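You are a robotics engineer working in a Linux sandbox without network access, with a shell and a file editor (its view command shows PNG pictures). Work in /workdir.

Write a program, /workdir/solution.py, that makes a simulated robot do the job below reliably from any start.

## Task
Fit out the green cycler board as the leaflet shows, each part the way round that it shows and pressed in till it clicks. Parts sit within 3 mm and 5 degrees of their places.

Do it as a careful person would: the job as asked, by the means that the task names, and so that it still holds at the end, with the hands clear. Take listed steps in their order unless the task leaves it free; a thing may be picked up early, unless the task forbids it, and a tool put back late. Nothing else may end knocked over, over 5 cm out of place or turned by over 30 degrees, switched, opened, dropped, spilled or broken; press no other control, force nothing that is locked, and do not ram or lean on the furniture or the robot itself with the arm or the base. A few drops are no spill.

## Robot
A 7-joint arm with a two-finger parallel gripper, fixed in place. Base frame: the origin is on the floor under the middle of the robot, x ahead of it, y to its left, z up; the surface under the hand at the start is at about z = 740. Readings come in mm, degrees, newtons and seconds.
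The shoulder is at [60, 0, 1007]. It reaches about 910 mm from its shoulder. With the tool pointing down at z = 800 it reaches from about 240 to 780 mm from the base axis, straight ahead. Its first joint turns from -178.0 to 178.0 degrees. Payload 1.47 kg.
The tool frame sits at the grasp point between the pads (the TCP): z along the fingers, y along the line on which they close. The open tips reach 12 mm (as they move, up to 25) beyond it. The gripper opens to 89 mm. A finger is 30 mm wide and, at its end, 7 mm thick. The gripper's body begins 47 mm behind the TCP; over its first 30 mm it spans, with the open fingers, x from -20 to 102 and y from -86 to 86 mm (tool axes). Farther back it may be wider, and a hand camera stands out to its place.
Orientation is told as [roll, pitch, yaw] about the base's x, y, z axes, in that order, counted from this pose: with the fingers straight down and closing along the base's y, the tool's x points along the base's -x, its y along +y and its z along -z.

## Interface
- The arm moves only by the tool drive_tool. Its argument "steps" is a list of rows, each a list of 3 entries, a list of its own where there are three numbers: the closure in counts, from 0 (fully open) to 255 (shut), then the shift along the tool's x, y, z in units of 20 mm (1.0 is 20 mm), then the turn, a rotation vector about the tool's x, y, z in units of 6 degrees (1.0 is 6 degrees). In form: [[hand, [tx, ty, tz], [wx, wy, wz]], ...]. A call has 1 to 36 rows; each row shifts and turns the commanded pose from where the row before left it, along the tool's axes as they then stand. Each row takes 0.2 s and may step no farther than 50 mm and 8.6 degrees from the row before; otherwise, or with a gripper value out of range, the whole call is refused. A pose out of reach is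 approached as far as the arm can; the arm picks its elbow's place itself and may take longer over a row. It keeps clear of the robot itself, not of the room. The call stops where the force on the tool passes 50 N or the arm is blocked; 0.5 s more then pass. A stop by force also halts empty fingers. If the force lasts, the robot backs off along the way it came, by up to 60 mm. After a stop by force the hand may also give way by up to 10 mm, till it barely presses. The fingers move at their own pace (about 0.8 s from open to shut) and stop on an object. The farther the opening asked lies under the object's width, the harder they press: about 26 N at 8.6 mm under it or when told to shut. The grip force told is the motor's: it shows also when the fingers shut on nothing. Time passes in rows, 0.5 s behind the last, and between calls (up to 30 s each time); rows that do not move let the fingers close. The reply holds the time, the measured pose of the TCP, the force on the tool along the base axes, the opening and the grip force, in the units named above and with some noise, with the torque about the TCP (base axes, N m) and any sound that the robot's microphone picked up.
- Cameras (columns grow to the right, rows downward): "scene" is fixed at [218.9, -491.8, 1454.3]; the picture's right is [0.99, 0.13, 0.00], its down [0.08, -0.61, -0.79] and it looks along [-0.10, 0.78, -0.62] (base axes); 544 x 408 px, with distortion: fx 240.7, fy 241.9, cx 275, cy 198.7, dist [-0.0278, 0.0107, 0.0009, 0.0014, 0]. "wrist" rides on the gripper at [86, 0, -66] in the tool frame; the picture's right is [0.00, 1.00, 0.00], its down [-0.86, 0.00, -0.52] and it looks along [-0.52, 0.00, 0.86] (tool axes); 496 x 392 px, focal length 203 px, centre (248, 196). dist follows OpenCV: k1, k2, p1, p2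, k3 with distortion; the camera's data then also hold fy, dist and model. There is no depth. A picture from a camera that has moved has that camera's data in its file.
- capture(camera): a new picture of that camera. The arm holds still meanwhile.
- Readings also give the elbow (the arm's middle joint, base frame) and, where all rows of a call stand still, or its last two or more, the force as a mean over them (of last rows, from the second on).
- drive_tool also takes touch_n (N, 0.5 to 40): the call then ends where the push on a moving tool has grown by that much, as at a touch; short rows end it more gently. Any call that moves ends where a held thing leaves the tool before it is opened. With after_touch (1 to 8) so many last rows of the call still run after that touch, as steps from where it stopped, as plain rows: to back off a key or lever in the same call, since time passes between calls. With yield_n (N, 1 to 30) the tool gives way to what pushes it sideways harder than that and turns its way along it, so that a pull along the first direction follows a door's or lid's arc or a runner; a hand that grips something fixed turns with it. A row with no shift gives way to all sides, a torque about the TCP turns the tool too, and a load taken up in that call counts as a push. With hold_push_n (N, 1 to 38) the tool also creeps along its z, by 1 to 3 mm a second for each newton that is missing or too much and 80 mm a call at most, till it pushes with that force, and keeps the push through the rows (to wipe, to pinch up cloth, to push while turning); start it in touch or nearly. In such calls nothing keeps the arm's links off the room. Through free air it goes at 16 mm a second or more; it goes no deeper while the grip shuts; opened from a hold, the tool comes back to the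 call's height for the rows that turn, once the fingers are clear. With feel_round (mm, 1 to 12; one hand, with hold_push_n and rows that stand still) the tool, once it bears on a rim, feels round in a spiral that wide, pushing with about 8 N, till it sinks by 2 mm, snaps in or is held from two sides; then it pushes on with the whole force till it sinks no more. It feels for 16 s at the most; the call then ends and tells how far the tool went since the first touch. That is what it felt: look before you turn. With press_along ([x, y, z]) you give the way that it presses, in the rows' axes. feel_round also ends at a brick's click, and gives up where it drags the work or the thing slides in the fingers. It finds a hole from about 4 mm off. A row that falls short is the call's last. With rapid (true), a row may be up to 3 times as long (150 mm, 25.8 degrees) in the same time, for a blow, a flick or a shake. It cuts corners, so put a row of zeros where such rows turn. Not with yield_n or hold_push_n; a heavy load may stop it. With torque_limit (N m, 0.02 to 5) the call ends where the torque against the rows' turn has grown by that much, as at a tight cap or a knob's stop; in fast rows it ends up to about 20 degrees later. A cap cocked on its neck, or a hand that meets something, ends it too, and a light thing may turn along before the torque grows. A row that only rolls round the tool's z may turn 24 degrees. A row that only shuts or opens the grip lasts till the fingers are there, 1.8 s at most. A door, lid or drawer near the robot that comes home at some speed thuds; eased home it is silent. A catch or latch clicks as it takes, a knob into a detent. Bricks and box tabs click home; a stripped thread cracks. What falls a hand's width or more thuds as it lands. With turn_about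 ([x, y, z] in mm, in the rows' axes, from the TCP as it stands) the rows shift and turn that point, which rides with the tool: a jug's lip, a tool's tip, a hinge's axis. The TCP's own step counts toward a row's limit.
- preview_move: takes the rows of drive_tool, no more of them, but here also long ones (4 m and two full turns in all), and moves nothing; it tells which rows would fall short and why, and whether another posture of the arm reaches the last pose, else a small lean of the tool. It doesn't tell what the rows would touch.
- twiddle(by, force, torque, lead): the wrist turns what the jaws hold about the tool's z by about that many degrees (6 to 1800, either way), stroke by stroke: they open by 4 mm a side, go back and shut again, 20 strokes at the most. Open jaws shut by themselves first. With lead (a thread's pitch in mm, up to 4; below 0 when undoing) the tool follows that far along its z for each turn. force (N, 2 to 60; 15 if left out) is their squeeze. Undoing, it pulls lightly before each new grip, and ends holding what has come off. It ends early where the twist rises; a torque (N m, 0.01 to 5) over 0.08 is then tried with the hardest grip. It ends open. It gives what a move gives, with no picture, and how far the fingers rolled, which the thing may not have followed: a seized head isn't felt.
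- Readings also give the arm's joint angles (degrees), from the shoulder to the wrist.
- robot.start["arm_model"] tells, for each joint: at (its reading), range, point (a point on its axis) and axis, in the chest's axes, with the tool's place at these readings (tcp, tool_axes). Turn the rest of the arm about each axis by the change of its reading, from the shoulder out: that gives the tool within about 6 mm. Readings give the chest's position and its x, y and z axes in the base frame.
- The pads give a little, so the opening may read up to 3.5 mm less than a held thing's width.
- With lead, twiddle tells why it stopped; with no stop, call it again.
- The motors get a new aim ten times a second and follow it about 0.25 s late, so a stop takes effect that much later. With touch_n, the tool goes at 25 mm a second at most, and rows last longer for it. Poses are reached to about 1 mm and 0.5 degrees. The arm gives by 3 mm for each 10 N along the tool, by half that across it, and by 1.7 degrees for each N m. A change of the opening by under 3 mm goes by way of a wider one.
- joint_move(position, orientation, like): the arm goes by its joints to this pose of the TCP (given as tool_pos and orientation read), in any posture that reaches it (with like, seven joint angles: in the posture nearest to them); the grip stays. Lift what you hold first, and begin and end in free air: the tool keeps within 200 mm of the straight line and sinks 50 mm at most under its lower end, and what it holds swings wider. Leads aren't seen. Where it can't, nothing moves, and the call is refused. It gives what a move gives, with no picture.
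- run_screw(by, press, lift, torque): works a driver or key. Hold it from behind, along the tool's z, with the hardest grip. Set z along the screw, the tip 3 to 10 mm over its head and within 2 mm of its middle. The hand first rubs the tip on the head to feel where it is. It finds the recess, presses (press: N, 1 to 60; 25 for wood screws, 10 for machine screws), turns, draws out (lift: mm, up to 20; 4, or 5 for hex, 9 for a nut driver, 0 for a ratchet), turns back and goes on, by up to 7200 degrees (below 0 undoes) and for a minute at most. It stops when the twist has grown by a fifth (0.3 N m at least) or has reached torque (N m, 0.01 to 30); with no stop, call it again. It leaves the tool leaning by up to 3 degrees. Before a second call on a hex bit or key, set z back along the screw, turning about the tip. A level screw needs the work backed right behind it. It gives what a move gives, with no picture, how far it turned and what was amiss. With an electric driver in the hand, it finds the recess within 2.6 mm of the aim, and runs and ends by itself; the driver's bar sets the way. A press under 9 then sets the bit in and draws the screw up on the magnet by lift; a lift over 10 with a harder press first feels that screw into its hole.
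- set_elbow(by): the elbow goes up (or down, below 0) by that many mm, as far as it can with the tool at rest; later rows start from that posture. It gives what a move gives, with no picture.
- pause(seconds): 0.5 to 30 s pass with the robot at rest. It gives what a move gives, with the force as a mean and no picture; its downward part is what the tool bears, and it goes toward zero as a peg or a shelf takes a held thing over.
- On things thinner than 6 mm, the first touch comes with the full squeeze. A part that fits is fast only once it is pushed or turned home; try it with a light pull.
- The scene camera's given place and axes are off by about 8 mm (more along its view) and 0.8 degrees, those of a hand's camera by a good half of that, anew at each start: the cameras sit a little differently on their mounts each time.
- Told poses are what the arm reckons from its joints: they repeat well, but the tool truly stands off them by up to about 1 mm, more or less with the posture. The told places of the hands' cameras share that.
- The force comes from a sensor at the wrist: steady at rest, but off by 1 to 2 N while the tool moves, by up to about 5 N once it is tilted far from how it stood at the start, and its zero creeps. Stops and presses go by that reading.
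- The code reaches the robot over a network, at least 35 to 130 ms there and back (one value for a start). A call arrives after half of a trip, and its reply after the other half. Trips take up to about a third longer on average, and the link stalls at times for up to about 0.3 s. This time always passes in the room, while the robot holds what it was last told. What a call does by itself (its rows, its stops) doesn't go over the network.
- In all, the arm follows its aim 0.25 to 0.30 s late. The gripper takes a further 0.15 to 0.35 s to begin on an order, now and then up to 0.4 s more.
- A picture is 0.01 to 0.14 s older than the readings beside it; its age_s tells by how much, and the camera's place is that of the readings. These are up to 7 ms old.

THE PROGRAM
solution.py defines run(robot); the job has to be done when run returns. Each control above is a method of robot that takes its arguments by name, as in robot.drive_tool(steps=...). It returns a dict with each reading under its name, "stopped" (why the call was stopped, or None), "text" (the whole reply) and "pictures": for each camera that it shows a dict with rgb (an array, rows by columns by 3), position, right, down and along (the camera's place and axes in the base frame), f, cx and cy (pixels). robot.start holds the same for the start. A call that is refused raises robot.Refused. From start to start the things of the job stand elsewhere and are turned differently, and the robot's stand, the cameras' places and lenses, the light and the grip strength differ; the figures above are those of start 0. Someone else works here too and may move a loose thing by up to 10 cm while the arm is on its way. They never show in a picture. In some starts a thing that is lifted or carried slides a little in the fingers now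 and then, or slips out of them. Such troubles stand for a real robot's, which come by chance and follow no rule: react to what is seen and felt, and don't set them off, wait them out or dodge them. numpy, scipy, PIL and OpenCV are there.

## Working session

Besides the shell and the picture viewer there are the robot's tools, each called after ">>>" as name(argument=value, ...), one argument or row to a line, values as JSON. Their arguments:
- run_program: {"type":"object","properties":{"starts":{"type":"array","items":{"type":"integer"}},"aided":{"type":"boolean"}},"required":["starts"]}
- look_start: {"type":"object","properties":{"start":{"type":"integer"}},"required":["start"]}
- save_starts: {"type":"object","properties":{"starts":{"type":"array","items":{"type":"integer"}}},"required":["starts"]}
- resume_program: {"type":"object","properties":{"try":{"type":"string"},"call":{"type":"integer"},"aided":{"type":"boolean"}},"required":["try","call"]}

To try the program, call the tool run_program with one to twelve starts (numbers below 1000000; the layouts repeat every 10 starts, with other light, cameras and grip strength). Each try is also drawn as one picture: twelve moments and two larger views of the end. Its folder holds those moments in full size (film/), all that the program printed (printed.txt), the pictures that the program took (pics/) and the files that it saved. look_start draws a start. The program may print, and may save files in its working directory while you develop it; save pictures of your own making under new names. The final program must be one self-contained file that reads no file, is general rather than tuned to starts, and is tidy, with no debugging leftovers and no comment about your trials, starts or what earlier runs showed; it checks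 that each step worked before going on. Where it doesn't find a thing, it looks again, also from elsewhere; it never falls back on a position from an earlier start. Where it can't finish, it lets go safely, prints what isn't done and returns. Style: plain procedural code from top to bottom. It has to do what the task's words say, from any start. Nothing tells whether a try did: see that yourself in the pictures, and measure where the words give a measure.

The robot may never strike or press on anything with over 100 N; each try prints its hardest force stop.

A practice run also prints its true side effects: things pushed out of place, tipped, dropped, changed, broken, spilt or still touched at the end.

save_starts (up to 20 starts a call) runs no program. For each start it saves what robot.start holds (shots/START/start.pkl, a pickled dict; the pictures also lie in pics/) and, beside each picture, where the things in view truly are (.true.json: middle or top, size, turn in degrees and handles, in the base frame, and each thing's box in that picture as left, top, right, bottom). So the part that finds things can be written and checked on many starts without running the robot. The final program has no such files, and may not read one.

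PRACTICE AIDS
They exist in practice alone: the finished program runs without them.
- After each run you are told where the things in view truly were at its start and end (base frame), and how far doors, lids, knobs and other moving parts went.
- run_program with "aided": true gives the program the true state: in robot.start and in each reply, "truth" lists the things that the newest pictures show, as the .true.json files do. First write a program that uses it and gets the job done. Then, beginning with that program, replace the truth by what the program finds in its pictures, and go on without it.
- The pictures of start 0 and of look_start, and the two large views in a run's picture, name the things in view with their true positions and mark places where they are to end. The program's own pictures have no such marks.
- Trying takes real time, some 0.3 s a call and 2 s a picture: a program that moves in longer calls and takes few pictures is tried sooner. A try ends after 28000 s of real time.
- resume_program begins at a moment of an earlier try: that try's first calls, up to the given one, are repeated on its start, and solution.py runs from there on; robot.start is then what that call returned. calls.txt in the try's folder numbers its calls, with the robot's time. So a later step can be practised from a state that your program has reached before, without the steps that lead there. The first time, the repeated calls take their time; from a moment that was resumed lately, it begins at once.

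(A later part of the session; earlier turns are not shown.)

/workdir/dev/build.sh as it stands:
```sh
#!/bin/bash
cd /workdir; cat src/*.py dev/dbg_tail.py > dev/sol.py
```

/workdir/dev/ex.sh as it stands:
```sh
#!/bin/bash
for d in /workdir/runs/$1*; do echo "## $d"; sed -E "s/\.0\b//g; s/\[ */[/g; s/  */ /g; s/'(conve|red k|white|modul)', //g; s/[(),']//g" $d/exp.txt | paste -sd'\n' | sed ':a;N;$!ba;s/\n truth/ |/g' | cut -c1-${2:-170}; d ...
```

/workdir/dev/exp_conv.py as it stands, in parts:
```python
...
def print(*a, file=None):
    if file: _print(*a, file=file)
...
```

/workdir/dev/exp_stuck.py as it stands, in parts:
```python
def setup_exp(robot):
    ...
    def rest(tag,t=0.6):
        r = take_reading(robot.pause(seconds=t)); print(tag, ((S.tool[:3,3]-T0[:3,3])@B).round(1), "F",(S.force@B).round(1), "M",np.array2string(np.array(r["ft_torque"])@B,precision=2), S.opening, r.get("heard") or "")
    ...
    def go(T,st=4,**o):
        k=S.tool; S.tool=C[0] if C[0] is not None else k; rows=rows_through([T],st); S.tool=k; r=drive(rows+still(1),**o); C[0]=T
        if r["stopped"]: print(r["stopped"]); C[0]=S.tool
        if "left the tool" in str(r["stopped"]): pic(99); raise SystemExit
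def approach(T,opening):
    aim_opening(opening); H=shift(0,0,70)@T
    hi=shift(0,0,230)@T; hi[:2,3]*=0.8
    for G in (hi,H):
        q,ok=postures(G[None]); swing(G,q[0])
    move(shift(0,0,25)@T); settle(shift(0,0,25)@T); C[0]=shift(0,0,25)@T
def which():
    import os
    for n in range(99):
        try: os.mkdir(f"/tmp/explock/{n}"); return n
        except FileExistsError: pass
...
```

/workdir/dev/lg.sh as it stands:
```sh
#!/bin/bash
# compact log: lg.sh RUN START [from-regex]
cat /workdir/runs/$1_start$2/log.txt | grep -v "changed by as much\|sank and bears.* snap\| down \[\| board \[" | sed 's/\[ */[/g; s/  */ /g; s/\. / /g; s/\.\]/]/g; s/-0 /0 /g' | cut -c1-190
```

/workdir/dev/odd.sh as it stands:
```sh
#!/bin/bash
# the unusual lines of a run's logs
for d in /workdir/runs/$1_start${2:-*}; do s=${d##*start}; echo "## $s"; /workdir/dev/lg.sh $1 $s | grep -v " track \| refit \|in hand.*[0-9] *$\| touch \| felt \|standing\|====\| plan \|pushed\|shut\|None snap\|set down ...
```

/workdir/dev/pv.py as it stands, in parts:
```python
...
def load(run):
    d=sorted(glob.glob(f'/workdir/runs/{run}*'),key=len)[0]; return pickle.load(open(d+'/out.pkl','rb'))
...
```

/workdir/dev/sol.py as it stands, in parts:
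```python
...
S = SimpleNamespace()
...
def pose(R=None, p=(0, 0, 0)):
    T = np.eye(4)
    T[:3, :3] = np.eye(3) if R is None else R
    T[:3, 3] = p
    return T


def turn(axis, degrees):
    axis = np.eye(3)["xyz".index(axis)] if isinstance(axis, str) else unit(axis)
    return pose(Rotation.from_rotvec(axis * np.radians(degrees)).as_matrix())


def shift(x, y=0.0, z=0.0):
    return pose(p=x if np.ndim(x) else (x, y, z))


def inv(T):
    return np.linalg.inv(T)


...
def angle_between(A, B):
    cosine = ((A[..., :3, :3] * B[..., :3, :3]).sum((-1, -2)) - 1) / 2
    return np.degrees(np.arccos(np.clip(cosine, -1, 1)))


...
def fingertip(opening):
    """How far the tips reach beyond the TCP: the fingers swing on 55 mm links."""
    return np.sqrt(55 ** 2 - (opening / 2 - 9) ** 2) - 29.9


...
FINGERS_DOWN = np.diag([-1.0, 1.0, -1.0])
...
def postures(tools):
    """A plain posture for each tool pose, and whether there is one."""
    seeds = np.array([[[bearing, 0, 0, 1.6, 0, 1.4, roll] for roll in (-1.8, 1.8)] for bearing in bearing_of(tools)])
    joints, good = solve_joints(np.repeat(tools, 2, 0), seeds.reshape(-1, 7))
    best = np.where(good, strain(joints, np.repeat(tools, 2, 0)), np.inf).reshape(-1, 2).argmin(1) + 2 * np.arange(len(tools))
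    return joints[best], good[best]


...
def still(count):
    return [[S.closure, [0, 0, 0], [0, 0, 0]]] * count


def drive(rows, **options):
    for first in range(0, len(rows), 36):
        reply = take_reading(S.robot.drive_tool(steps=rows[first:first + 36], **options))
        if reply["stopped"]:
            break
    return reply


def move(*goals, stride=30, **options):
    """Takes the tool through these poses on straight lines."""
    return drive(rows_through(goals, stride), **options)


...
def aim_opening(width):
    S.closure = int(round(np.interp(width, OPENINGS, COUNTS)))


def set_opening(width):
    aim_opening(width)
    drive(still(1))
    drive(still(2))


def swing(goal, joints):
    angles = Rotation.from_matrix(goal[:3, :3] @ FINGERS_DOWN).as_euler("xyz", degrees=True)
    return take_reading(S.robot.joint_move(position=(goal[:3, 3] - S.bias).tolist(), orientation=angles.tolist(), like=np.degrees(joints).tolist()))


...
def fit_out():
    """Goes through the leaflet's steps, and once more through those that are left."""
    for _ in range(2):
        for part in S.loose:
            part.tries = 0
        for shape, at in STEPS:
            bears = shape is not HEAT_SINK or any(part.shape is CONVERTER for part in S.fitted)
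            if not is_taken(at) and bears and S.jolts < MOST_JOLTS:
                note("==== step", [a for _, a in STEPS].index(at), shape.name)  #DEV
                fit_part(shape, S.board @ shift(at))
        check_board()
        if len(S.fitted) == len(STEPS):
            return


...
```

```bash
cd /workdir; cat > dev/felt.py <<'E'
import glob,re,numpy as np,collections
D=collections.defaultdict(list)
for f in sorted(glob.glob('/workdir/runs/0*/log.txt')):
    run=int(f.split('/')[-2][:3])
    if run<26: continue
    name=None; last=None; tilt=None
    for l in open(f):
        m=re.search(r' plan (.*?) [\d.]+ seat .* tilt (\S+) (\S+)',l)
        if m: name=m.group(1).split()[-1]; tilt=float(m.group(3))
        m=re.search(r' (touch|felt|pushed) \[(.*?)\] \[(.*?)\] (-?\d+)',l)
        if m:
            v=np.array(m.group(2).split(),float)
            if m.group(1)=='touch': last=dict(run=f.split('/')[-2],name=name,tilt=tilt,line=l[:10]); D[name].append(last)
            last[m.group(1)]=(v,int(m.group(4)))
for n,L in D.items():
    t=sum(d['touch'][1]>0 for d in L); fe=[d for d in L if 'felt' in d]; ok=[d for d in fe if d['felt'][1]>0]; pu=[d for d in L if 'pushed' in d]
    print(n,len(L),'touch snap',t,'felt',len(fe),'felt snap',len(ok),'pushed',len(pu),'pushed snap',sum(d['pushed'][1]>0 for d in pu))
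    if ok:
        o=np.array([np.linalg.norm(d['felt'][0][:2]) for d in ok]); print('   snap offsets',np.percentile(o,[50,90,100]).round(1))
    for d in fe:
        if d['felt'][1]<=0 or np.linalg.norm(d['felt'][0][:2])>2.5: print('    ',d['run'],d['line'],d['tilt'],d['touch'][0][:3],d['felt'][0][:3],d['felt'][1],d.get('pushed',(np.zeros(0),''))[0][:3],d.get('pushed',(0,''))[1])
E
python dev/felt.py
```

```text
relay 84 touch snap 0 felt 84 felt snap 83 pushed 1 pushed snap 1
   snap offsets [0.5 1.1 1.5]
     036_start60  272 #28 t 10.0 [ 1.1  1.7 15.3] [ 4.2 -0.5  5.7] 0 [ 5.  -0.3  4.9] 1
fuse 78 touch snap 0 felt 78 felt snap 74 pushed 3 pushed snap 1
   snap offsets [0.6 1.  2.2]
     026_start20  710 #65 t 30.0 [ 0.   0.1 11.1] [-3.2 -1.8  1.3] 0 [-2.8 -0.3 -1.5] 1
     036_start67  792 #75 t 30.0 [ 0.6 -0.2 15.6] [ 0.5 -1.4 13.7] 0 [] 
     036_start67  813 #75 t 30.0 [ 0.1 -0.7  9.7] [ 4.8 -5.4  6. ] 0 [ 4.8 -6.6  3.9] 0
     048_start77  810 #63 t 30.0 [-0.2 -0.2 10.9] [-3.9  4.2 -0.6] 0 [-3.5  4.9 -1.2] 0
block 76 touch snap 59 felt 6 felt snap 6 pushed 11 pushed snap 11
   snap offsets [2.  2.4 2.5]
     048_start77 1282 #116  10.0 [1.1 0.6 9.4] [ 2.5 -0.1  2.6] 1 [] 
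converter 29 touch snap 0 felt 29 felt snap 28 pushed 1 pushed snap 1
   snap offsets [0.3 0.9 1. ]
     035_start56  847 #71 t 0.0 [-0.4 -0.1  4.7] [-1.5 -0.5 -1.4] 0 [-1.5 -0.4 -2.2] 1
sink 66 touch snap 12 felt 11 felt snap 11 pushed 43 pushed snap 6
   snap offsets [0.9 5.3 5.3]
     035_start58  982 #84 t 0.0 [0.2 0.  6.8] [-5.3 -0.2 -0.7] 1 [] 
     043_start1  337 #33 t 0.0 [0.1 0.8 6.5] [-5.3 -0.  -0.5] 1 [] 
     043_start31  543 #49 t 0.0 [-0.1  0.   2.8] [ 4.5 -1.4 -4.4] 1 [] 
     043_start41  515 #49 t 0.0 [-0.1  0.2  6.5] [-4.9  0.2 -0.5] 1 [] 
     047_start11  509 #49 t 10.0 [-0.4 -0.2  1.8] [-2.7 -0.1 -4. ] 1 [] 
display 22 touch snap 0 felt 22 felt snap 22 pushed 0 pushed snap 0
   snap offsets [1.  1.4 1.6]
knob 45 touch snap 37 felt 2 felt snap 2 pushed 6 pushed snap 5
   snap offsets [1.8 2.2 2.3]
```

```bash
cd /workdir; dev/lg.sh 048 71 | grep "====" | paste -sd' ' | sed 's/==== step//g' | cut -c1-900; dev/odd.sh 048 71 60
```

```text
 123 #20  0 blue relay  202 #23  1 grey relay  254 #26  2 grey relay  297 #29  3 blue relay  344 #32  4 red fuse  392 #35  5 yellow fuse  482 #41  6 blue fuse  655 #54  7 green fuse  738 #60  8 terminal block  777 #63  9 terminal block  846 #70  10 terminal block  884 #73  11 terminal block  968 #79  12 converter 1600 #119  14 display 1703 #128  15 red knob 1748 #131  16 white knob 1857 #142  12 converter 2646 #185  13 heat sink
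## 71
 377 #34 in hand [0 -0.4 0 ] c-1.40 e0.26 [-0.7 -0.5 3.9] c1.50 e0.86 [-0.1 -0.5 3.3] c1.49 e0.90 2.5 1 slid
 546 #45 > the held thing left the tool None [3.5 1 1 ] 0.0
 551 #45 lost blue fuse [-263 -6 110] t89 y-91
 768 #62 > stopped in row 1: the held thing left the tool None [-0.3 -0.2 0.5] 0.0
 785 #64 lost terminal block [49 -137 8] t0 y-27
 985 #80 rattle
1061 #85 rattle
1169 #92 rattle
1232 #95 rattle
1362 #103 rattle
1441 #108 rattle
1506 #111 > stopped in row 9: the held thing left the tool None [0.1 -0.3 0.3] 23.1
1548 #116 lost red knob [340 -50 17] t2 y2
1556 #116 rattle
1600 #119 lost white knob [332 -87 17] t1 y70
1792 #133 lost white knob [128 -54 43] t0 y-90
1857 #142 checked 15 15
1889 #145 rattle
1953 #148 rattle
2041 #153 > stopped in row 11: the held thing left the tool None [0.1 -0.1 -0.3] 0.0
2091 #158 rattle
2165 #163 rattle
2369 #168 hang [0.6 0.5 -3.8] 57.9
2410 #168 > stopped in row 9: the held thing left the tool None [0.7 0.1 0.1] 0.0
2459 #173 rattle
2538 #178 rattle
2681 #187 in hand [-0.2 0.2 -0.2] c0.04 e0.33 [-0.3 -0.2 4 ] c1.11 e0.42 [5.3 -0.2 10.5] c1.33 e0.53 2.2 0 slid
2776 #198 checked 17 17
2777 #198 end; cpu 177 fitted 17
```

```bash
cd /workdir; dev/lg.sh 048 71 | awk '/step 12/{p=1} /step 14/{p=0} /step 13/{p=0} p' | grep -v " refit \| track " | sed 's/carry.*//; s/plan converter/P/' | cut -c1-130; python - <<'E'
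import sys; sys.path.insert(0,'/workdir/dev')
from pv import *
o=load('048_start71'); print([ (inv(o['board'])@H)[:2,3].round() for H in o['holders']])
E
OMP_NUM_THREADS=1 python dev/pv.py 048_start71 3 1 80 92 108 145 178 181
```

```text
 968 #79 ==== step 12 converter
 968 #79 P 1.7 seat [328 80 17] t1 y-85 tilt 10.0 10.0 [46 46] 
 985 #80 rattle
1047 #84 P 1.7 seat [327 73 17] t0 y-87 tilt 10.0 10.0 [46 46] 
1061 #85 rattle
1105 #87 P 1.7 seat [322 71 18] t1 y-86 tilt 9.0 10.0 [46 46] 
1122 #88 lifted [0 0 0] 36.0 [-0.4 -1.8 -3.6] 0.37
1127 #88 hang [0 -0.7 0.7] 0.0
1154 #91 P 1.7 seat [326 73 17] t1 y-90 tilt 10.0 10.0 [46 46] 
1169 #92 rattle
1215 #94 P 1.7 seat [326 75 17] t0 y-91 tilt 10.0 10.0 [46 46] 
1232 #95 rattle
1277 #97 P 1.7 seat [327 72 17] t0 y-91 tilt 10.0 10.0 [46 46] 
1303 #98 lifted [0 0 0] 35.1 [0 -1.2 -4 ] 0.28
1309 #98 hang [-0.3 -0.2 0.7] 0.0
1345 #102 P 1.9 seat [325 76 17] t0 y-92 tilt 10.0 10.0 [68 68] 
1362 #103 rattle
1425 #107 P 1.3 seat [311 76 17] t0 y-90 tilt 0.0 0.0 [68 68] 
1441 #108 rattle
1483 #110 P 1.3 seat [313 77 17] t0 y-90 tilt 0.0 0.0 [68 68] 
1506 #111 > stopped in row 9: the held thing left the tool None [0.1 -0.3 0.3] 23.1
1541 #115 P 1.9 seat [314 77 17] t0 y-90 tilt 10.0 10.0 [68 68] 
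1548 #116 lost red knob [340 -50 17] t2 y2
1556 #116 rattle
1600 #119 lost white knob [332 -87 17] t1 y70
1857 #142 ==== step 12 converter
1872 #144 P 1.2 seat [298 77 17] t0 y-87 tilt 0.0 0.0 [46 46] 
1889 #145 rattle
1934 #147 P 1.9 seat [299 90 17] t0 y-87 tilt 10.0 10.0 [68 68] 
1953 #148 rattle
2019 #152 P 1.2 seat [291 90 17] t0 y-86 tilt 0.0 0.0 [46 46] 
2041 #153 > stopped in row 11: the held thing left the tool None [0.1 -0.1 -0.3] 0.0
2079 #157 P 1.2 seat [288 92 17] t0 y-86 tilt 0.0 0.0 [46 46] 
2091 #158 rattle
2155 #162 P 1.2 seat [287 96 17] t1 y-86 tilt 1.0 0.0 [46 46] 
2165 #163 rattle
2231 #167 P 1.9 seat [287 97 19] t0 y-85 tilt 10.0 10.0 [68 68] 
2252 #168 lifted [0 0 0] 57.9 [0.8 -0.6 -5.4] 0.68
2257 #168 hang [-0.5 -0.3 -4.7] 57.9
2313 #168 hang [0.4 0.6 -4.1] 57.9
2369 #168 hang [0.6 0.5 -3.8] 57.9
2410 #168 > stopped in row 9: the held thing left the tool None [0.7 0.1 0.1] 0.0
2448 #172 P 1.2 seat [278 97 17] t0 y-89 tilt 0.0 0.0 [46 46] 
2459 #173 rattle
2524 #177 P 1.2 seat [278 97 17] t0 y-89 tilt 0.0 0.0 [46 46] 
2538 #178 rattle
2603 #182 P 1.2 seat [278 97 17] t0 y-89 tilt 0.0 0.0 [46 46] 
2631 #184 in hand [-0.2 0.8 -0.2] c0.83 e0.60 [-3.1 -0.1 4 ] c0.81 e0.51 [-11.3 0.2 9.1] c0.92 e0.30 0.6 0 
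2638 #184 touch [-0.5 -0.1 5 -0.1 0.1 0.1] [0.6 0 -0.1] 0
2641 #184 felt [-0.6 -0.4 0 0.1 -0.3 0.1] [0.1 -0.6 0.2] 1
2646 #185 standing [-0.3 0 0.6 -0.1] c0.92 e0.85
[array([-277.,  -22.]), array([280., -22.])]
```

View /tmp/a.png

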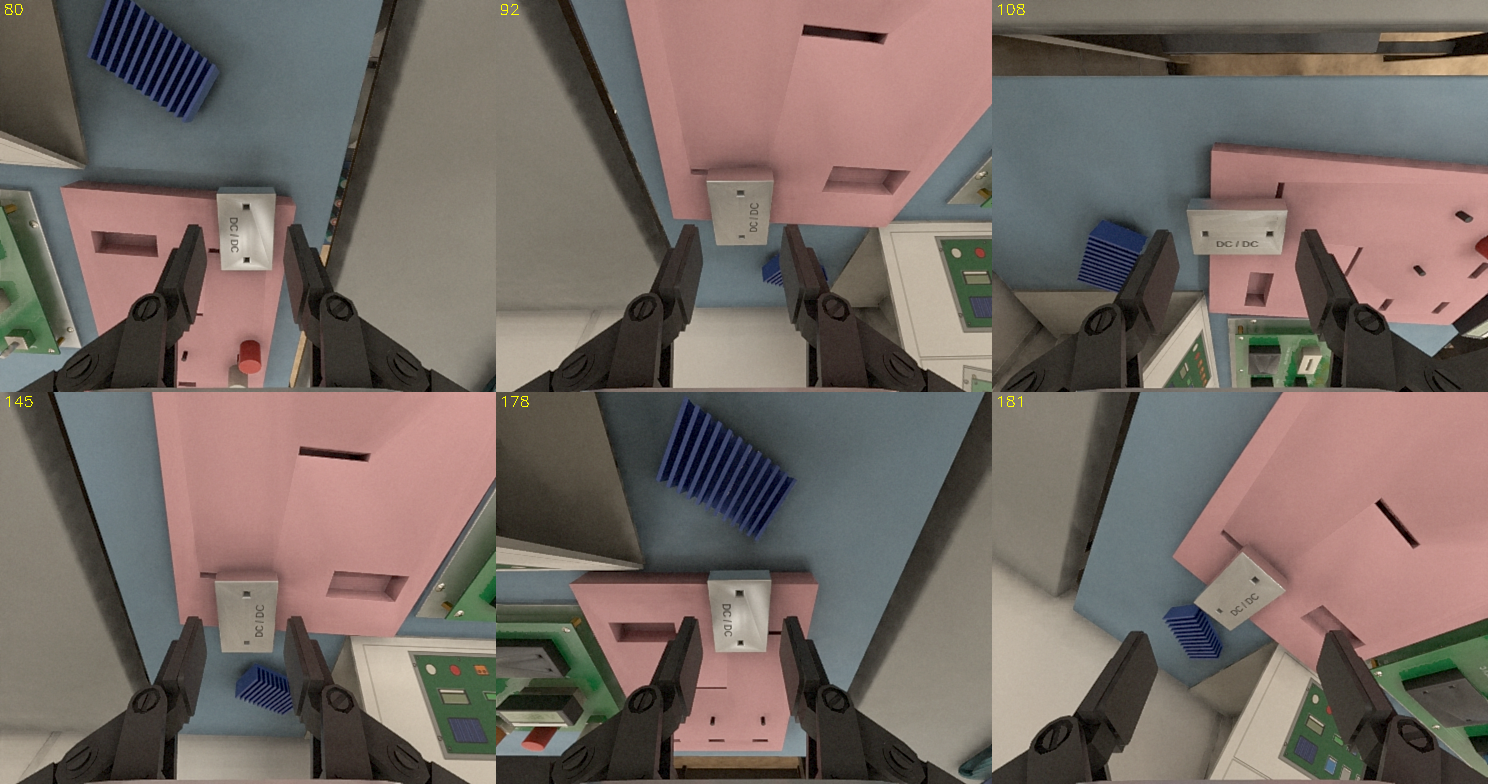

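```bash
cd /workdir; cat dev/exp_head.py dev/mkexp.sh; sed -n 1,29p src/c_hand.py
```

```text
import pickle
np.set_printoptions(precision=2,suppress=True,linewidth=170)
OUT=[]
def init(robot,mount=np.eye(4)):
    S.robot=robot; S.bias=np.zeros(3); S.pictures=0; S.closure=0; S.mount=mount; S.arm=read_arm(robot.start); take_reading(robot.start)
def go(T):
    q,ok=postures(T[None])
    if not ok[0]: print('no ik',T[:3,3]); return
    return swing(T,q[0])
def snap(tag=None):
    r=drive(still(1)); c=S.robot.capture(camera='wrist'); c['state']={k:v for k,v in r.items() if k not in('pictures','truth')}; c['tag']=tag; OUT.append(c); return c
def dump(): pickle.dump(OUT,open('out.pkl','wb'))
def extra(r):
    return ' | '.join(l for l in r['text'].split('\n') if not any(l.startswith(k) for k in ('t:','tool_pos','orientation','ft_','opening','finger_force','joint angles','elbow','chest')))
def grip(z,x,corner_at,cx,w):
    z,x=unit(z),unit(x); R=np.stack([x,np.cross(z,x),z],1)
    return pose(R,np.array(corner_at)-R@[cx,0,fingertip(w)])
def show(T):
    B=turn('z',-45)
    return np.r_[B[:3,:3].T@(S.tool-T)[:3,3],np.degrees(offset(T,S.tool)[3:])]
def lift(h,T): return shift(0,0,h)@T
def resume(robot,s,closure,mount):
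    S.robot=robot; S.bias=np.zeros(3); S.pictures=0; S.closure=closure; S.mount=mount; S.arm=read_arm(pickle.load(open(f'/workdir/shots/{s}/start.pkl','rb'))); drive(still(1)); photograph()
def preview(T):
    o=offset(S.tool,T); return S.robot.preview_move(steps=[[S.closure,(o[:3]/20).tolist(),(np.degrees(o[3:])/6).tolist()]])['text']
#!/bin/bash
cd /workdir; dev/build.sh; cat dev/sol.py dev/exp_head.py ${1:-/tmp/exp.py} > solution.py


# ---------------------------------------------------------------- the hand

def fingertip(opening):
    """How far the tips reach beyond the TCP: the fingers swing on 55 mm links."""
    return np.sqrt(55 ** 2 - (opening / 2 - 9) ** 2) - 29.9


def finger_outlines(opening):
    """Half width and outline (y and z in the tool's frame) of a finger's plate, its rib, and its two links."""
    y, z = opening / 2, fingertip(opening)
    return [(15, [(y, z), (y + 6.3, z), (y + 6.3, z - 40), (y, z - 40)]),
            (8.5, [(y + 6, z - 11.5), (y + 14, z - 11.5), (y + 14, z - 42), (y + 6, z - 42)]),
            (18, [(y + 3, z - 44), (y + 14, z - 38), (y + 34, z - 60), (42, -95), (12, -76)]),
            (9, [(y + 14, z - 40), (y + 33, z - 56), (y + 47, z - 75), (45, -95), (35, -70)])]


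def hand_depths(view):
    """A depth picture of the hand, to tell what it hides."""
    depths = np.full(view.rgb.shape[:2], 1e6, np.float32)
    to_camera = inv(view.cam) @ view.tool
    for wide, outline in finger_outlines(view.opening)[::-1]:
        for side in (1, -1):
            pixel, _ = project(view, apply(to_camera, [(x, side * y, z) for x in (-wide, wide) for y, z in outline]))
            cv2.fillConvexPoly(depths, cv2.convexHull(np.int32(pixel.round())), 1.0)
    pixel, _ = project(view, apply(to_camera, (22, 0, -47)))
    depths[int(pixel[1]):] = 1
    return cv2.erode(depths, np.ones((5, 5), np.uint8))
```

```bash
cd /workdir; cat dev/exp_stuck.py; head -c 600 runs/046_start1/exp.txt; ls runs/046_start1
```

```text
def setup_exp(robot):
    global B, C, T0, rest, pic, go, truth
    vars(S).update(robot=robot, arm=read_arm(robot.start), bias=np.zeros(3), pictures=0, closure=0, latched=0, jolts=0, mount=np.eye(4), loose=[], fitted=[], held=None)
    _take(robot.start)
    B=turn("z",-45)[:3,:3]; C=[None]; T0=np.eye(4)
    def rest(tag,t=0.6):
        r = take_reading(robot.pause(seconds=t)); print(tag, ((S.tool[:3,3]-T0[:3,3])@B).round(1), "F",(S.force@B).round(1), "M",np.array2string(np.array(r["ft_torque"])@B,precision=2), S.opening, r.get("heard") or "")
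    def pic(n,names=("conv","knob")):
        r=robot.capture(camera="wrist"); cv2.imwrite(f"p{n}.png", r["pictures"]["wrist"]["rgb"][:,:,::-1])
        print("   truth",[(e["name"][:5],e["centre"],e.get("yaw"),e.get("tilt")) for e in r.get("truth") or [] if any(k in e["name"] for k in names)])
    def go(T,st=4,**o):
        k=S.tool; S.tool=C[0] if C[0] is not None else k; rows=rows_through([T],st); S.tool=k; r=drive(rows+still(1),**o); C[0]=T
        if r["stopped"]: print(r["stopped"]); C[0]=S.tool
        if "left the tool" in str(r["stopped"]): pic(99); raise SystemExit
def approach(T,opening):
    aim_opening(opening); H=shift(0,0,70)@T
    hi=shift(0,0,230)@T; hi[:2,3]*=0.8
    for G in (hi,H):
        q,ok=postures(G[None]); swing(G,q[0])
    move(shift(0,0,25)@T); settle(shift(0,0,25)@T); C[0]=shift(0,0,25)@T
def which():
    import os
    for n in range(99):
        try: os.mkdir(f"/tmp/explock/{n}"); return n
        except FileExistsError: pass
_print=print
def print(*a,file=None):
    with open("exp.txt","a") as f: _print(*a,file=f)
EXP 0
  20 #-1    > stopped in row 3: the held thing left the tool None [ 2.6  0.  -2.1] 36.0
0.15 0.2 38.5
  54 #-1    > stopped in row 11: F passed its limit at 50 N (the readings are from a None [-1.  -0.2  1.5] 37.5
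FREE 0/-1 z0 y0 t0 | lift 2/1 z0 y-2 t0 | 1/-1 z0 y-3 t0 | 3/0 z4 y-4 t8 | 2/1 z0 y-2 t0 | 2/1 z0 y-2 t0 | 2/1 z0 y-2 t0 | FREE 1/1 z0 y-2 t0
calls.txt
exp.txt
film
film.png
log.txt
pics
printed.txt
solution.py
```

```bash
cd /workdir; cat > dev/exp_pinch.py <<'E'
def now(robot):
    r=robot.capture(camera="wrist"); e=[e for e in r.get("truth") or [] if "conv" in e["name"]][0]
    d=(np.array(e["centre"])-(781,95,760))@B
    return shift(e["centre"][0],e["centre"][1],757)@turn("z",e["yaw"]), "%d/%d z%d y%d t%d"%(*d.round(),e["yaw"]+131,e["tilt"]), e
def wide(P,x,z,a,w): 
    return max([P@shift(x,0,z)@pose(FINGERS_DOWN)@turn("y",s*a)@shift(0,0,-fingertip(w)) for s in (1,-1)],key=lambda T:T[:2,2]@T[:2,3])
def long(P,x,z,w,a=0):
    return max([P@shift(x,0,z)@turn("z",s)@pose(FINGERS_DOWN)@turn("y",b)@shift(0,0,-fingertip(w)) for b in (a,-a) for s in (90,-90)],key=lambda T:T[:2,2]@T[:2,3]-0.1*T[:2,0]@T[:2,3])
def run2(robot):
    global T0
    setup_exp(robot); n=which(); print("EXP",n)
    P=shift(781,95,757)@turn("z",-131); out=[]
    T0=wide(P,0,3,10,36); approach(T0,46)
    def look(tag):
        nonlocal P
        P,s,e=now(robot); out.append(tag+s); return e
    def to(T):
        if angle_between(T,S.tool)>30:
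            go(shift(0,0,30)@S.tool,10); G=shift(0,0,55)@T; q,ok=postures(G[None]); swing(G,q[0]); C[0]=G
        go(shift(0,0,30)@T,10)
    def up(T,w): set_opening(w); C[0]=S.tool; go(shift(0,0,35)@T,10)
    def lift():
        T=wide(P,0,3,10,36); aim_opening(48); to(T); drive(still(3)); f0,t0=S.force,S.torque; go(T); set_opening(0); free=True
        for h in (16,28):
            if free: move(shift(0,0,h)@T,stride=4); drive(still(6)); free=S.opening>33 and f0[2]-S.force[2]<2.2 and np.linalg.norm(S.torque-t0)<0.2
        if S.opening>33: move(shift(0,0,1)@T,stride=4)
        up(T,48); look("FREE " if free else "lift "); return free
    if n!=4: lift(); lift()
    w0,w1,push,slide=[(80,68,25,0),(80,60,25,0),(72,58,12,0),(80,70,25,5),(80,66,20,0)][n]; print(w0,w1,push,slide)
    for k in range(3):
        T=long(P,w0/2-31,0,w0); aim_opening(w0); to(T); go(shift(0,0,3)@T); T0=T; go(shift(0,0,-4)@T,2,touch_n=4)
        drive(still(8),hold_push_n=push); rest("pressed")
        aim_opening(w1); drive(still(10),hold_push_n=push); rest("pinched")
        if slide: C[0]=S.tool; move(shift(slide*P[:3,0])@S.tool,stride=0.5,hold_push_n=push); rest("slid")
        rest("3s",3); look("pinch ")
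        move(shift(0,0,4)@T); up(T,w0); e=look("")
        if e["tilt"]>8 or lift(): break
    print(" | ".join(out))
def run(robot):
    try: run2(robot)
    except SystemExit: pass
E
rm -rf /tmp/explock; mkdir /tmp/explock; cat dev/sol.py dev/exp_stuck.py dev/exp_pinch.py > solution.py
```

```text
(no output)
```

>>> run_program(
  starts=[1,11,21,31,41],
  aided=true,
)

```text
start 1: the program ran to its end; ended at 108 s after 63 calls; force stops 1, the hardest at 50 N; side effects: none; picture: runs/049_start1/film.png
truly, at the start (base frame, mm): blue relay middle [334.0, 633.0, 758.0], turned 33.0 degrees; red fuse middle [397.0, 209.0, 744.0], turned -90.0 degrees; terminal block middle [775.0, 19.0, 753.0], turned -172.0 degrees; grey relay middle [145.0, 472.0, 758.0], turned -175.0 degrees; yellow fuse middle [377.0, 254.0, 748.0], turned -26.0 degrees; terminal block middle [369.0, 157.0, 753.0], turned -145.0 degrees; grey relay middle [325.0, 197.0, 758.0], turned 172.0 degrees; blue fuse middle [377.0, 395.0, 748.0], turned -168.0 degrees; terminal block middle [431.0, 139.0, 753.0], turned -72.0 degrees; blue relay middle [279.0, 271.0, 758.0], turned 164.0 degrees; green fuse middle [384.0, 544.0, 744.0], turned -112.0 degrees; terminal block middle [493.0, 94.0, 753.0], turned -147.0 degrees; converter module middle [781.0, 95.0, 760.0], turned -131.0 degrees; display module middle [508.0, 16.0, 750.0], turned -59.0 degrees; red knob middle [698.0, -6.0, 765.0], turned -10.0 degrees; white knob middle [665.0, -25.0, 765.0], turned -27.0 degrees
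truly, at the end (base frame, mm): blue relay middle [334.0, 633.0, 758.0], turned 33.0 degrees; red fuse middle [397.0, 209.0, 744.0], turned -90.0 degrees; terminal block middle [775.0, 19.0, 753.0], turned -172.0 degrees; grey relay middle [145.0, 472.0, 758.0], turned -175.0 degrees; yellow fuse middle [377.0, 254.0, 748.0], turned -26.0 degrees; terminal block middle [369.0, 157.0, 753.0], turned -145.0 degrees; grey relay middle [325.0, 197.0, 758.0], turned 172.0 degrees; blue fuse middle [377.0, 395.0, 748.0], turned -168.0 degrees; terminal block middle [431.0, 139.0, 753.0], turned -72.0 degrees; blue relay middle [279.0, 271.0, 758.0], turned 164.0 degrees; green fuse middle [384.0, 544.0, 744.0], turned -112.0 degrees; terminal block middle [493.0, 94.0, 753.0], turned -147.0 degrees; converter module middle [771.0, 97.0, 760.0], turned -134.0 degrees; display module middle [508.0, 16.0, 750.0], turned -59.0 degrees; red knob middle [672.0, -31.0, 765.0], turned -52.0 degrees; white knob middle [632.0, -21.0, 765.0], turned -38.0 degrees

start 11: the program crashed; ended at 43 s after 31 calls; force stops 1, the hardest at 50 N; side effects: none; picture: runs/049_start11/film.png
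truly, at the start (base frame, mm): blue relay middle [334.0, 633.0, 758.0], turned 33.0 degrees; red fuse middle [397.0, 209.0, 744.0], turned -90.0 degrees; terminal block middle [775.0, 19.0, 753.0], turned -172.0 degrees; grey relay middle [145.0, 472.0, 758.0], turned -175.0 degrees; yellow fuse middle [377.0, 254.0, 748.0], turned -26.0 degrees; terminal block middle [369.0, 157.0, 753.0], turned -145.0 degrees; grey relay middle [325.0, 197.0, 758.0], turned 172.0 degrees; blue fuse middle [377.0, 395.0, 748.0], turned -168.0 degrees; terminal block middle [431.0, 139.0, 753.0], turned -72.0 degrees; blue relay middle [279.0, 271.0, 758.0], turned 164.0 degrees; green fuse middle [384.0, 544.0, 744.0], turned -112.0 degrees; terminal block middle [493.0, 94.0, 753.0], turned -147.0 degrees; converter module middle [781.0, 95.0, 760.0], turned -131.0 degrees; display module middle [508.0, 16.0, 750.0], turned -59.0 degrees; red knob middle [698.0, -6.0, 765.0], turned -10.0 degrees; white knob middle [665.0, -25.0, 765.0], turned -27.0 degrees
truly, at the end (base frame, mm): blue relay middle [334.0, 633.0, 758.0], turned 33.0 degrees; red fuse middle [397.0, 209.0, 744.0], turned -90.0 degrees; terminal block middle [775.0, 19.0, 753.0], turned -172.0 degrees; grey relay middle [145.0, 472.0, 758.0], turned -175.0 degrees; yellow fuse middle [377.0, 254.0, 748.0], turned -26.0 degrees; terminal block middle [369.0, 157.0, 753.0], turned -145.0 degrees; grey relay middle [325.0, 197.0, 758.0], turned 172.0 degrees; blue fuse middle [377.0, 395.0, 748.0], turned -168.0 degrees; terminal block middle [431.0, 139.0, 753.0], turned -72.0 degrees; blue relay middle [279.0, 271.0, 758.0], turned 164.0 degrees; green fuse middle [384.0, 544.0, 744.0], turned -112.0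 degrees; terminal block middle [493.0, 94.0, 753.0], turned -147.0 degrees; converter module middle [784.0, 102.0, 760.0], turned -133.0 degrees; display module middle [508.0, 16.0, 750.0], turned -59.0 degrees; red knob middle [684.0, -18.0, 765.0], turned -59.0 degrees; white knob middle [650.0, -21.0, 765.0], turned -31.0 degrees
Traceback (most recent call last):
  File "solution.py", line 2228, in run
    try: run2(robot)
         ~~~~^^^^^^^
  File "solution.py", line 2219, in run2
    T=long(P,w0/2-31,0,w0); aim_opening(w0); to(T); go(shift(0,0,3)@T); T0=T; go(shift(0,0,-4)@T,2,touch_n=4)
                                             ~~^^^
  File "solution.py", line 2207, in to
    go(shift(0,0,30)@S.tool,10); G=shift(0,0,55)@T; q,ok=postures(G[None]); swing(G,q[0]); C[0]=G
                                                                            ~~~~~^^^^^^^^
  File "solution.py", line 641, in swing
    return take_reading(S.robot.joint_move(position=(goal[:3, 3] - S.bias).tolist(), orientation=angles.tolist(), like=np.degrees(joints).tolist()))
                        ~~~~~~~~~~~~~~~~~~^^^^^^^^^^^^^^^^^^^^^^^^^^^^^^^^^^^^^^^^^^^^^^^^^^^^^^^^^^^^^^^^^^^^^^^^^^^^^^^^^^^^^^^^^^^^^^^^^^^^^^^^^
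Refused: it found no way there; nothing moved

start 21: the program ran to its end; ended at 158 s after 95 calls; force stops 1, the hardest at 50 N; side effects: none; picture: runs/049_start21/film.png
truly, at the start (base frame, mm): blue relay middle [334.0, 633.0, 758.0], turned 33.0 degrees; red fuse middle [397.0, 209.0, 744.0], turned -90.0 degrees; terminal block middle [775.0, 19.0, 753.0], turned -172.0 degrees; grey relay middle [145.0, 472.0, 758.0], turned -175.0 degrees; yellow fuse middle [377.0, 254.0, 748.0], turned -26.0 degrees; terminal block middle [369.0, 157.0, 753.0], turned -145.0 degrees; grey relay middle [325.0, 197.0, 758.0], turned 172.0 degrees; blue fuse middle [377.0, 395.0, 748.0], turned -168.0 degrees; terminal block middle [431.0, 139.0, 753.0], turned -72.0 degrees; blue relay middle [279.0, 271.0, 758.0], turned 164.0 degrees; green fuse middle [384.0, 544.0, 744.0], turned -112.0 degrees; terminal block middle [493.0, 94.0, 753.0], turned -147.0 degrees; converter module middle [781.0, 95.0, 760.0], turned -131.0 degrees; display module middle [508.0, 16.0, 750.0], turned -59.0 degrees; red knob middle [698.0, -6.0, 765.0], turned -10.0 degrees; white knob middle [665.0, -25.0, 765.0], turned -27.0 degrees
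truly, at the end (base frame, mm): red fuse middle [397.0, 209.0, 744.0], turned -90.0 degrees; terminal block middle [775.0, 19.0, 753.0], turned -172.0 degrees; grey relay middle [145.0, 472.0, 758.0], turned -175.0 degrees; yellow fuse middle [377.0, 254.0, 748.0], turned -26.0 degrees; terminal block middle [369.0, 157.0, 753.0], turned -145.0 degrees; grey relay middle [325.0, 197.0, 758.0], turned 172.0 degrees; blue fuse middle [377.0, 395.0, 748.0], turned -168.0 degrees; terminal block middle [431.0, 139.0, 753.0], turned -72.0 degrees; blue relay middle [279.0, 271.0, 758.0], turned 164.0 degrees; terminal block middle [493.0, 94.0, 753.0], turned -147.0 degrees; converter module middle [769.0, 102.0, 760.0], turned -134.0 degrees; display module middle [508.0, 16.0, 750.0], turned -59.0 degrees; red knob middle [650.0, -22.0, 765.0], turned -49.0 degrees; white knob middle [626.0, -15.0, 765.0], turned -36.0 degrees; heat sink middle [809.0, 202.0, 751.0], turned 104.0 degrees; module holder middle [671.0, 60.0, 752.0], turned -49.0 degrees

start 31: the program ran to its end; ended at 100 s after 60 calls; force stops 1, the hardest at 50 N; side effects: none; picture: runs/049_start31/film.png
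truly, at the start (base frame, mm): blue relay middle [334.0, 633.0, 758.0], turned 33.0 degrees; red fuse middle [397.0, 209.0, 744.0], turned -90.0 degrees; terminal block middle [775.0, 19.0, 753.0], turned -172.0 degrees; grey relay middle [145.0, 472.0, 758.0], turned -175.0 degrees; yellow fuse middle [377.0, 254.0, 748.0], turned -26.0 degrees; terminal block middle [369.0, 157.0, 753.0], turned -145.0 degrees; grey relay middle [325.0, 197.0, 758.0], turned 172.0 degrees; blue fuse middle [377.0, 395.0, 748.0], turned -168.0 degrees; terminal block middle [431.0, 139.0, 753.0], turned -72.0 degrees; blue relay middle [279.0, 271.0, 758.0], turned 164.0 degrees; green fuse middle [384.0, 544.0, 744.0], turned -112.0 degrees; terminal block middle [493.0, 94.0, 753.0], turned -147.0 degrees; converter module middle [781.0, 95.0, 760.0], turned -131.0 degrees; display module middle [508.0, 16.0, 750.0], turned -59.0 degrees; red knob middle [698.0, -6.0, 765.0], turned -10.0 degrees; white knob middle [665.0, -25.0, 765.0], turned -27.0 degrees
truly, at the end (base frame, mm): blue relay middle [334.0, 633.0, 758.0], turned 33.0 degrees; red fuse middle [397.0, 209.0, 744.0], turned -90.0 degrees; terminal block middle [775.0, 19.0, 753.0], turned -171.0 degrees; grey relay middle [145.0, 472.0, 758.0], turned -175.0 degrees; yellow fuse middle [377.0, 254.0, 748.0], turned -26.0 degrees; terminal block middle [369.0, 157.0, 753.0], turned -145.0 degrees; grey relay middle [325.0, 197.0, 758.0], turned 172.0 degrees; blue fuse middle [377.0, 395.0, 748.0], turned -168.0 degrees; terminal block middle [431.0, 139.0, 753.0], turned -72.0 degrees; blue relay middle [279.0, 271.0, 758.0], turned 164.0 degrees; terminal block middle [493.0, 94.0, 753.0], turned -147.0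 degrees; converter module middle [775.0, 103.0, 760.0], turned -132.0 degrees; display module middle [508.0, 16.0, 750.0], turned -59.0 degrees; red knob middle [675.0, -23.0, 765.0], turned -44.0 degrees; white knob middle [650.0, -22.0, 765.0], turned -36.0 degrees; heat sink middle [809.0, 202.0, 751.0], turned 104.0 degrees

start 41: the program crashed; ended at 99 s after 63 calls; force stops 2, the hardest at 50 N; side effects: none; picture: runs/049_start41/film.png
truly, at the start (base frame, mm): blue relay middle [334.0, 633.0, 758.0], turned 33.0 degrees; red fuse middle [397.0, 209.0, 744.0], turned -90.0 degrees; terminal block middle [775.0, 19.0, 753.0], turned -172.0 degrees; grey relay middle [145.0, 472.0, 758.0], turned -175.0 degrees; yellow fuse middle [377.0, 254.0, 748.0], turned -26.0 degrees; terminal block middle [369.0, 157.0, 753.0], turned -145.0 degrees; grey relay middle [325.0, 197.0, 758.0], turned 172.0 degrees; blue fuse middle [377.0, 395.0, 748.0], turned -168.0 degrees; terminal block middle [431.0, 139.0, 753.0], turned -72.0 degrees; blue relay middle [279.0, 271.0, 758.0], turned 164.0 degrees; green fuse middle [384.0, 544.0, 744.0], turned -112.0 degrees; terminal block middle [493.0, 94.0, 753.0], turned -147.0 degrees; converter module middle [781.0, 95.0, 760.0], turned -131.0 degrees; display module middle [508.0, 16.0, 750.0], turned -59.0 degrees; red knob middle [698.0, -6.0, 765.0], turned -10.0 degrees; white knob middle [665.0, -25.0, 765.0], turned -27.0 degrees
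truly, at the end (base frame, mm): blue relay middle [334.0, 633.0, 758.0], turned 33.0 degrees; red fuse middle [397.0, 209.0, 744.0], turned -90.0 degrees; terminal block middle [778.0, 15.0, 753.0], turned -157.0 degrees; grey relay middle [145.0, 472.0, 758.0], turned -175.0 degrees; yellow fuse middle [377.0, 254.0, 748.0], turned -26.0 degrees; terminal block middle [369.0, 157.0, 753.0], turned -145.0 degrees; grey relay middle [325.0, 197.0, 758.0], turned 172.0 degrees; blue fuse middle [377.0, 395.0, 748.0], turned -168.0 degrees; terminal block middle [431.0, 139.0, 753.0], turned -72.0 degrees; blue relay middle [279.0, 271.0, 758.0], turned 164.0 degrees; green fuse middle [384.0, 544.0, 744.0], turned -112.0 degrees; terminal block middle [493.0, 94.0, 753.0], turned -147.0 degrees; converter module middle [790.0, 101.0, 760.0], turned -133.0 degrees; display module middle [508.0, 16.0, 750.0], turned -59.0 degrees; red knob middle [694.0, 6.0, 765.0], turned -18.0 degrees; white knob middle [654.0, -7.0, 765.0], turned -27.0 degrees
Traceback (most recent call last):
  File "solution.py", line 2228, in run
    try: run2(robot)
         ~~~~^^^^^^^
  File "solution.py", line 2219, in run2
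    T=long(P,w0/2-31,0,w0); aim_opening(w0); to(T); go(shift(0,0,3)@T); T0=T; go(shift(0,0,-4)@T,2,touch_n=4)
                                             ~~^^^
  File "solution.py", line 2207, in to
    go(shift(0,0,30)@S.tool,10); G=shift(0,0,55)@T; q,ok=postures(G[None]); swing(G,q[0]); C[0]=G
                                                                            ~~~~~^^^^^^^^
  File "solution.py", line 641, in swing
    return take_reading(S.robot.joint_move(position=(goal[:3, 3] - S.bias).tolist(), orientation=angles.tolist(), like=np.degrees(joints).tolist()))
                        ~~~~~~~~~~~~~~~~~~^^^^^^^^^^^^^^^^^^^^^^^^^^^^^^^^^^^^^^^^^^^^^^^^^^^^^^^^^^^^^^^^^^^^^^^^^^^^^^^^^^^^^^^^^^^^^^^^^^^^^^^^^
Refused: it found no way there; nothing moved
```

```bash
cd /workdir; dev/ex.sh 049 220 | grep -v "^3s"
```

```text
## /workdir/runs/049_start1
EXP 1
 21 #-1 > stopped in row 1: F passed its limit at 50 N the readings are from af None [2.7 -0.2 -0.3] 36
 25 #-1 > stopped in row 1: the held thing left the tool None [0.1 -0.7 -0.9] 2.5
80 60 25 0
 60 #-1 > stopped in row 6: F changed by as much as was asked None [-0.5 -0.5 0.8] 80
stopped in row 6: the force on the tool changed by as much as was asked; the commanded pose now lies on the rows line as far along as the tool got
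pressed [0.4 -2.5 -5.3] F [-7.4 -12.4 24.3] M [-1.07 0.18 -0.24] 86 
pinched [0. 3. 2.1] F [-3. -0.7 22.2] M [-0.67 0.33 0.37] 66 
lift -11/-1 z0 y-1 t0 | lift -9/2 z0 y-2 t0 | pinch -8/0 z4 y-2 t3 | -8/-4 z4 y-3 t7 | FREE -8/-6 z0 y-3 t0
## /workdir/runs/049_start11
EXP 2
 22 #-1 > stopped in row 6: the held thing left the tool None [-0.3 1. -0.2] 0
 23 #-1 > stopped in row 1: F passed its limit at 50 N the readings are from af None [0.1 0.1 0.5] 16
 37 #-1 > stopped in row 6: the held thing left the tool None [-0.1 -0.1 -0.8] 0
72 58 12 0
## /workdir/runs/049_start21
EXP 4
80 66 20 0
 20 #-1 > stopped in row 5: F changed by as much as was asked None [0.2 -0.6 1. ] 80
stopped in row 5: the force on the tool changed by as much as was asked; the commanded pose now lies on the rows line as far along as the tool got
pressed [0. -1.8 -4.1] F [-3.7 -8.1 19.3] M [-0.88 0.21 -0.07] 84.4 
pinched [-0.3 3.3 -3.4] F [-4. -0.4 18.9] M [-1.15 0.16 0.03] 72 
 32 #-1 > F passed its limit at 50 N the readings are from after the stop None [-0.6 -0.9 4.8] 66
 55 #-1 > stopped in row 2: the held thing left the tool None [-0.2 -0.5 -0.3] 0
 70 #-1 > stopped in row 5: F changed by as much as was asked None [-0.3 -0.7 1.2] 80
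stopped in row 5: the force on the tool changed by as much as was asked; the commanded pose now lies on the rows line as far along as the tool got
pressed [0.2 -0.8 -4.1] F [-4.6 -8.8 20.7] M [-0.88 0.22 -0.22] 84.4 
pinched [0.6 2.4 1.7] F [-2.6 -2.3 19.7] M [-0.71 0.21 -0.05] 70 
 105 #-1 > stopped in row 6: the held thing left the tool None [-0.2 0. 0.2] 0
 119 #-1 > stopped in row 5: F changed by as much as was asked None [-0.1 -0.7 0.9] 80
stopped in row 5: the force on the tool changed by as much as was asked; the commanded pose now lies on the rows line as far along as the tool got
pressed [-0. -0.3 -4. ] F [-5.2 -8. 20.1] M [-0.89 0.3 -0.13] 84 
pinched [0.6 2.8 1.8] F [-3.7 -2.8 23.4] M [-1.1 0.3 -0.13] 69.6 
 154 #-1 > stopped in row 6: the held thing left the tool None [-0.1 -0.4 -0.1] 0
pinch -8/-6 z2 y0 t1 | -12/-6 z0 y0 t0 | lift -11/-3 z0 y-1 t0 | pinch -11/-4 z0 y-1 t0 | -12/-6 z0 y-1 t0 | lift -13/-4 z0 y-2 t0 | pinch -14/-4 z0 y-2 t0 | -14/-6 z0 y-2 t1 | lift -13/-4 z0 y-3 t0
## /workdir/runs/049_start31
EXP 0
 22 #-1 > stopped in row 4: the held thing left the tool None [0.1 0.4 -0.8] 1.5
 32 #-1 > stopped in row 1: F passed its limit at 50 N the readings are from af None [-2.1 0.2 0.4] 36
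 36 #-1 > stopped in row 4: the held thing left the tool None [0. -0.2 0.1] 0
80 68 25 0
 50 #-1 > stopped in row 5: F changed by as much as was asked None [-0.2 -0.1 1.3] 80
stopped in row 5: the force on the tool changed by as much as was asked; the commanded pose now lies on the rows line as far along as the tool got
pressed [0.8 -3. -4.9] F [-6.6 -12.1 24.6] M [-1.17 0.17 -0.26] 86 
pinched [1.2 1.2 0.9] F [-2.9 -0.6 23.1] M [-0.52 0.12 -0.21] 74 
lift -1/1 z0 y0 t0 | lift -10/6 z0 y0 t0 | pinch -11/5 z4 y0 t3 | -10/1 z0 y-1 t0 | FREE -10/1 z0 y-1 t0
## /workdir/runs/049_start41
EXP 3
 24 #-1 > stopped in row 5: the held thing left the tool None [0.3 0. 0.3] 0
 36 #-1 > stopped in row 2: F passed its limit at 50 N the readings are from af None [0. 1.6 0.2] 36
80 70 25 5
 53 #-1 > stopped in row 4: F changed by as much as was asked None [0.5 0.2 1.2] 80
stopped in row 4: the force on the tool changed by as much as was asked; the commanded pose now lies on the rows line as far along as the tool got
pressed [0.3 0.4 -13. ] F [1.4 0.1 8.5] M [0.05 0.15 -0.06] 82 
pinched [2.6 8.6 -17. ] F [-0.8 6.6 18.7] M [1.03 0.3 0.08] 84.8 
slid [2.4 3.7 -16.8] F [0.9 7.3 27.9] M [0.59 0.37 0.28] 84.4 
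 70 #-1 > stopped in row 1: F passed its limit at 50 N the readings are from af None [-0.4 1.3 12.3] 76.8
 93 #-1 > stopped in row 2: the held thing left the tool None [0.4 0. 0.3] 0
```

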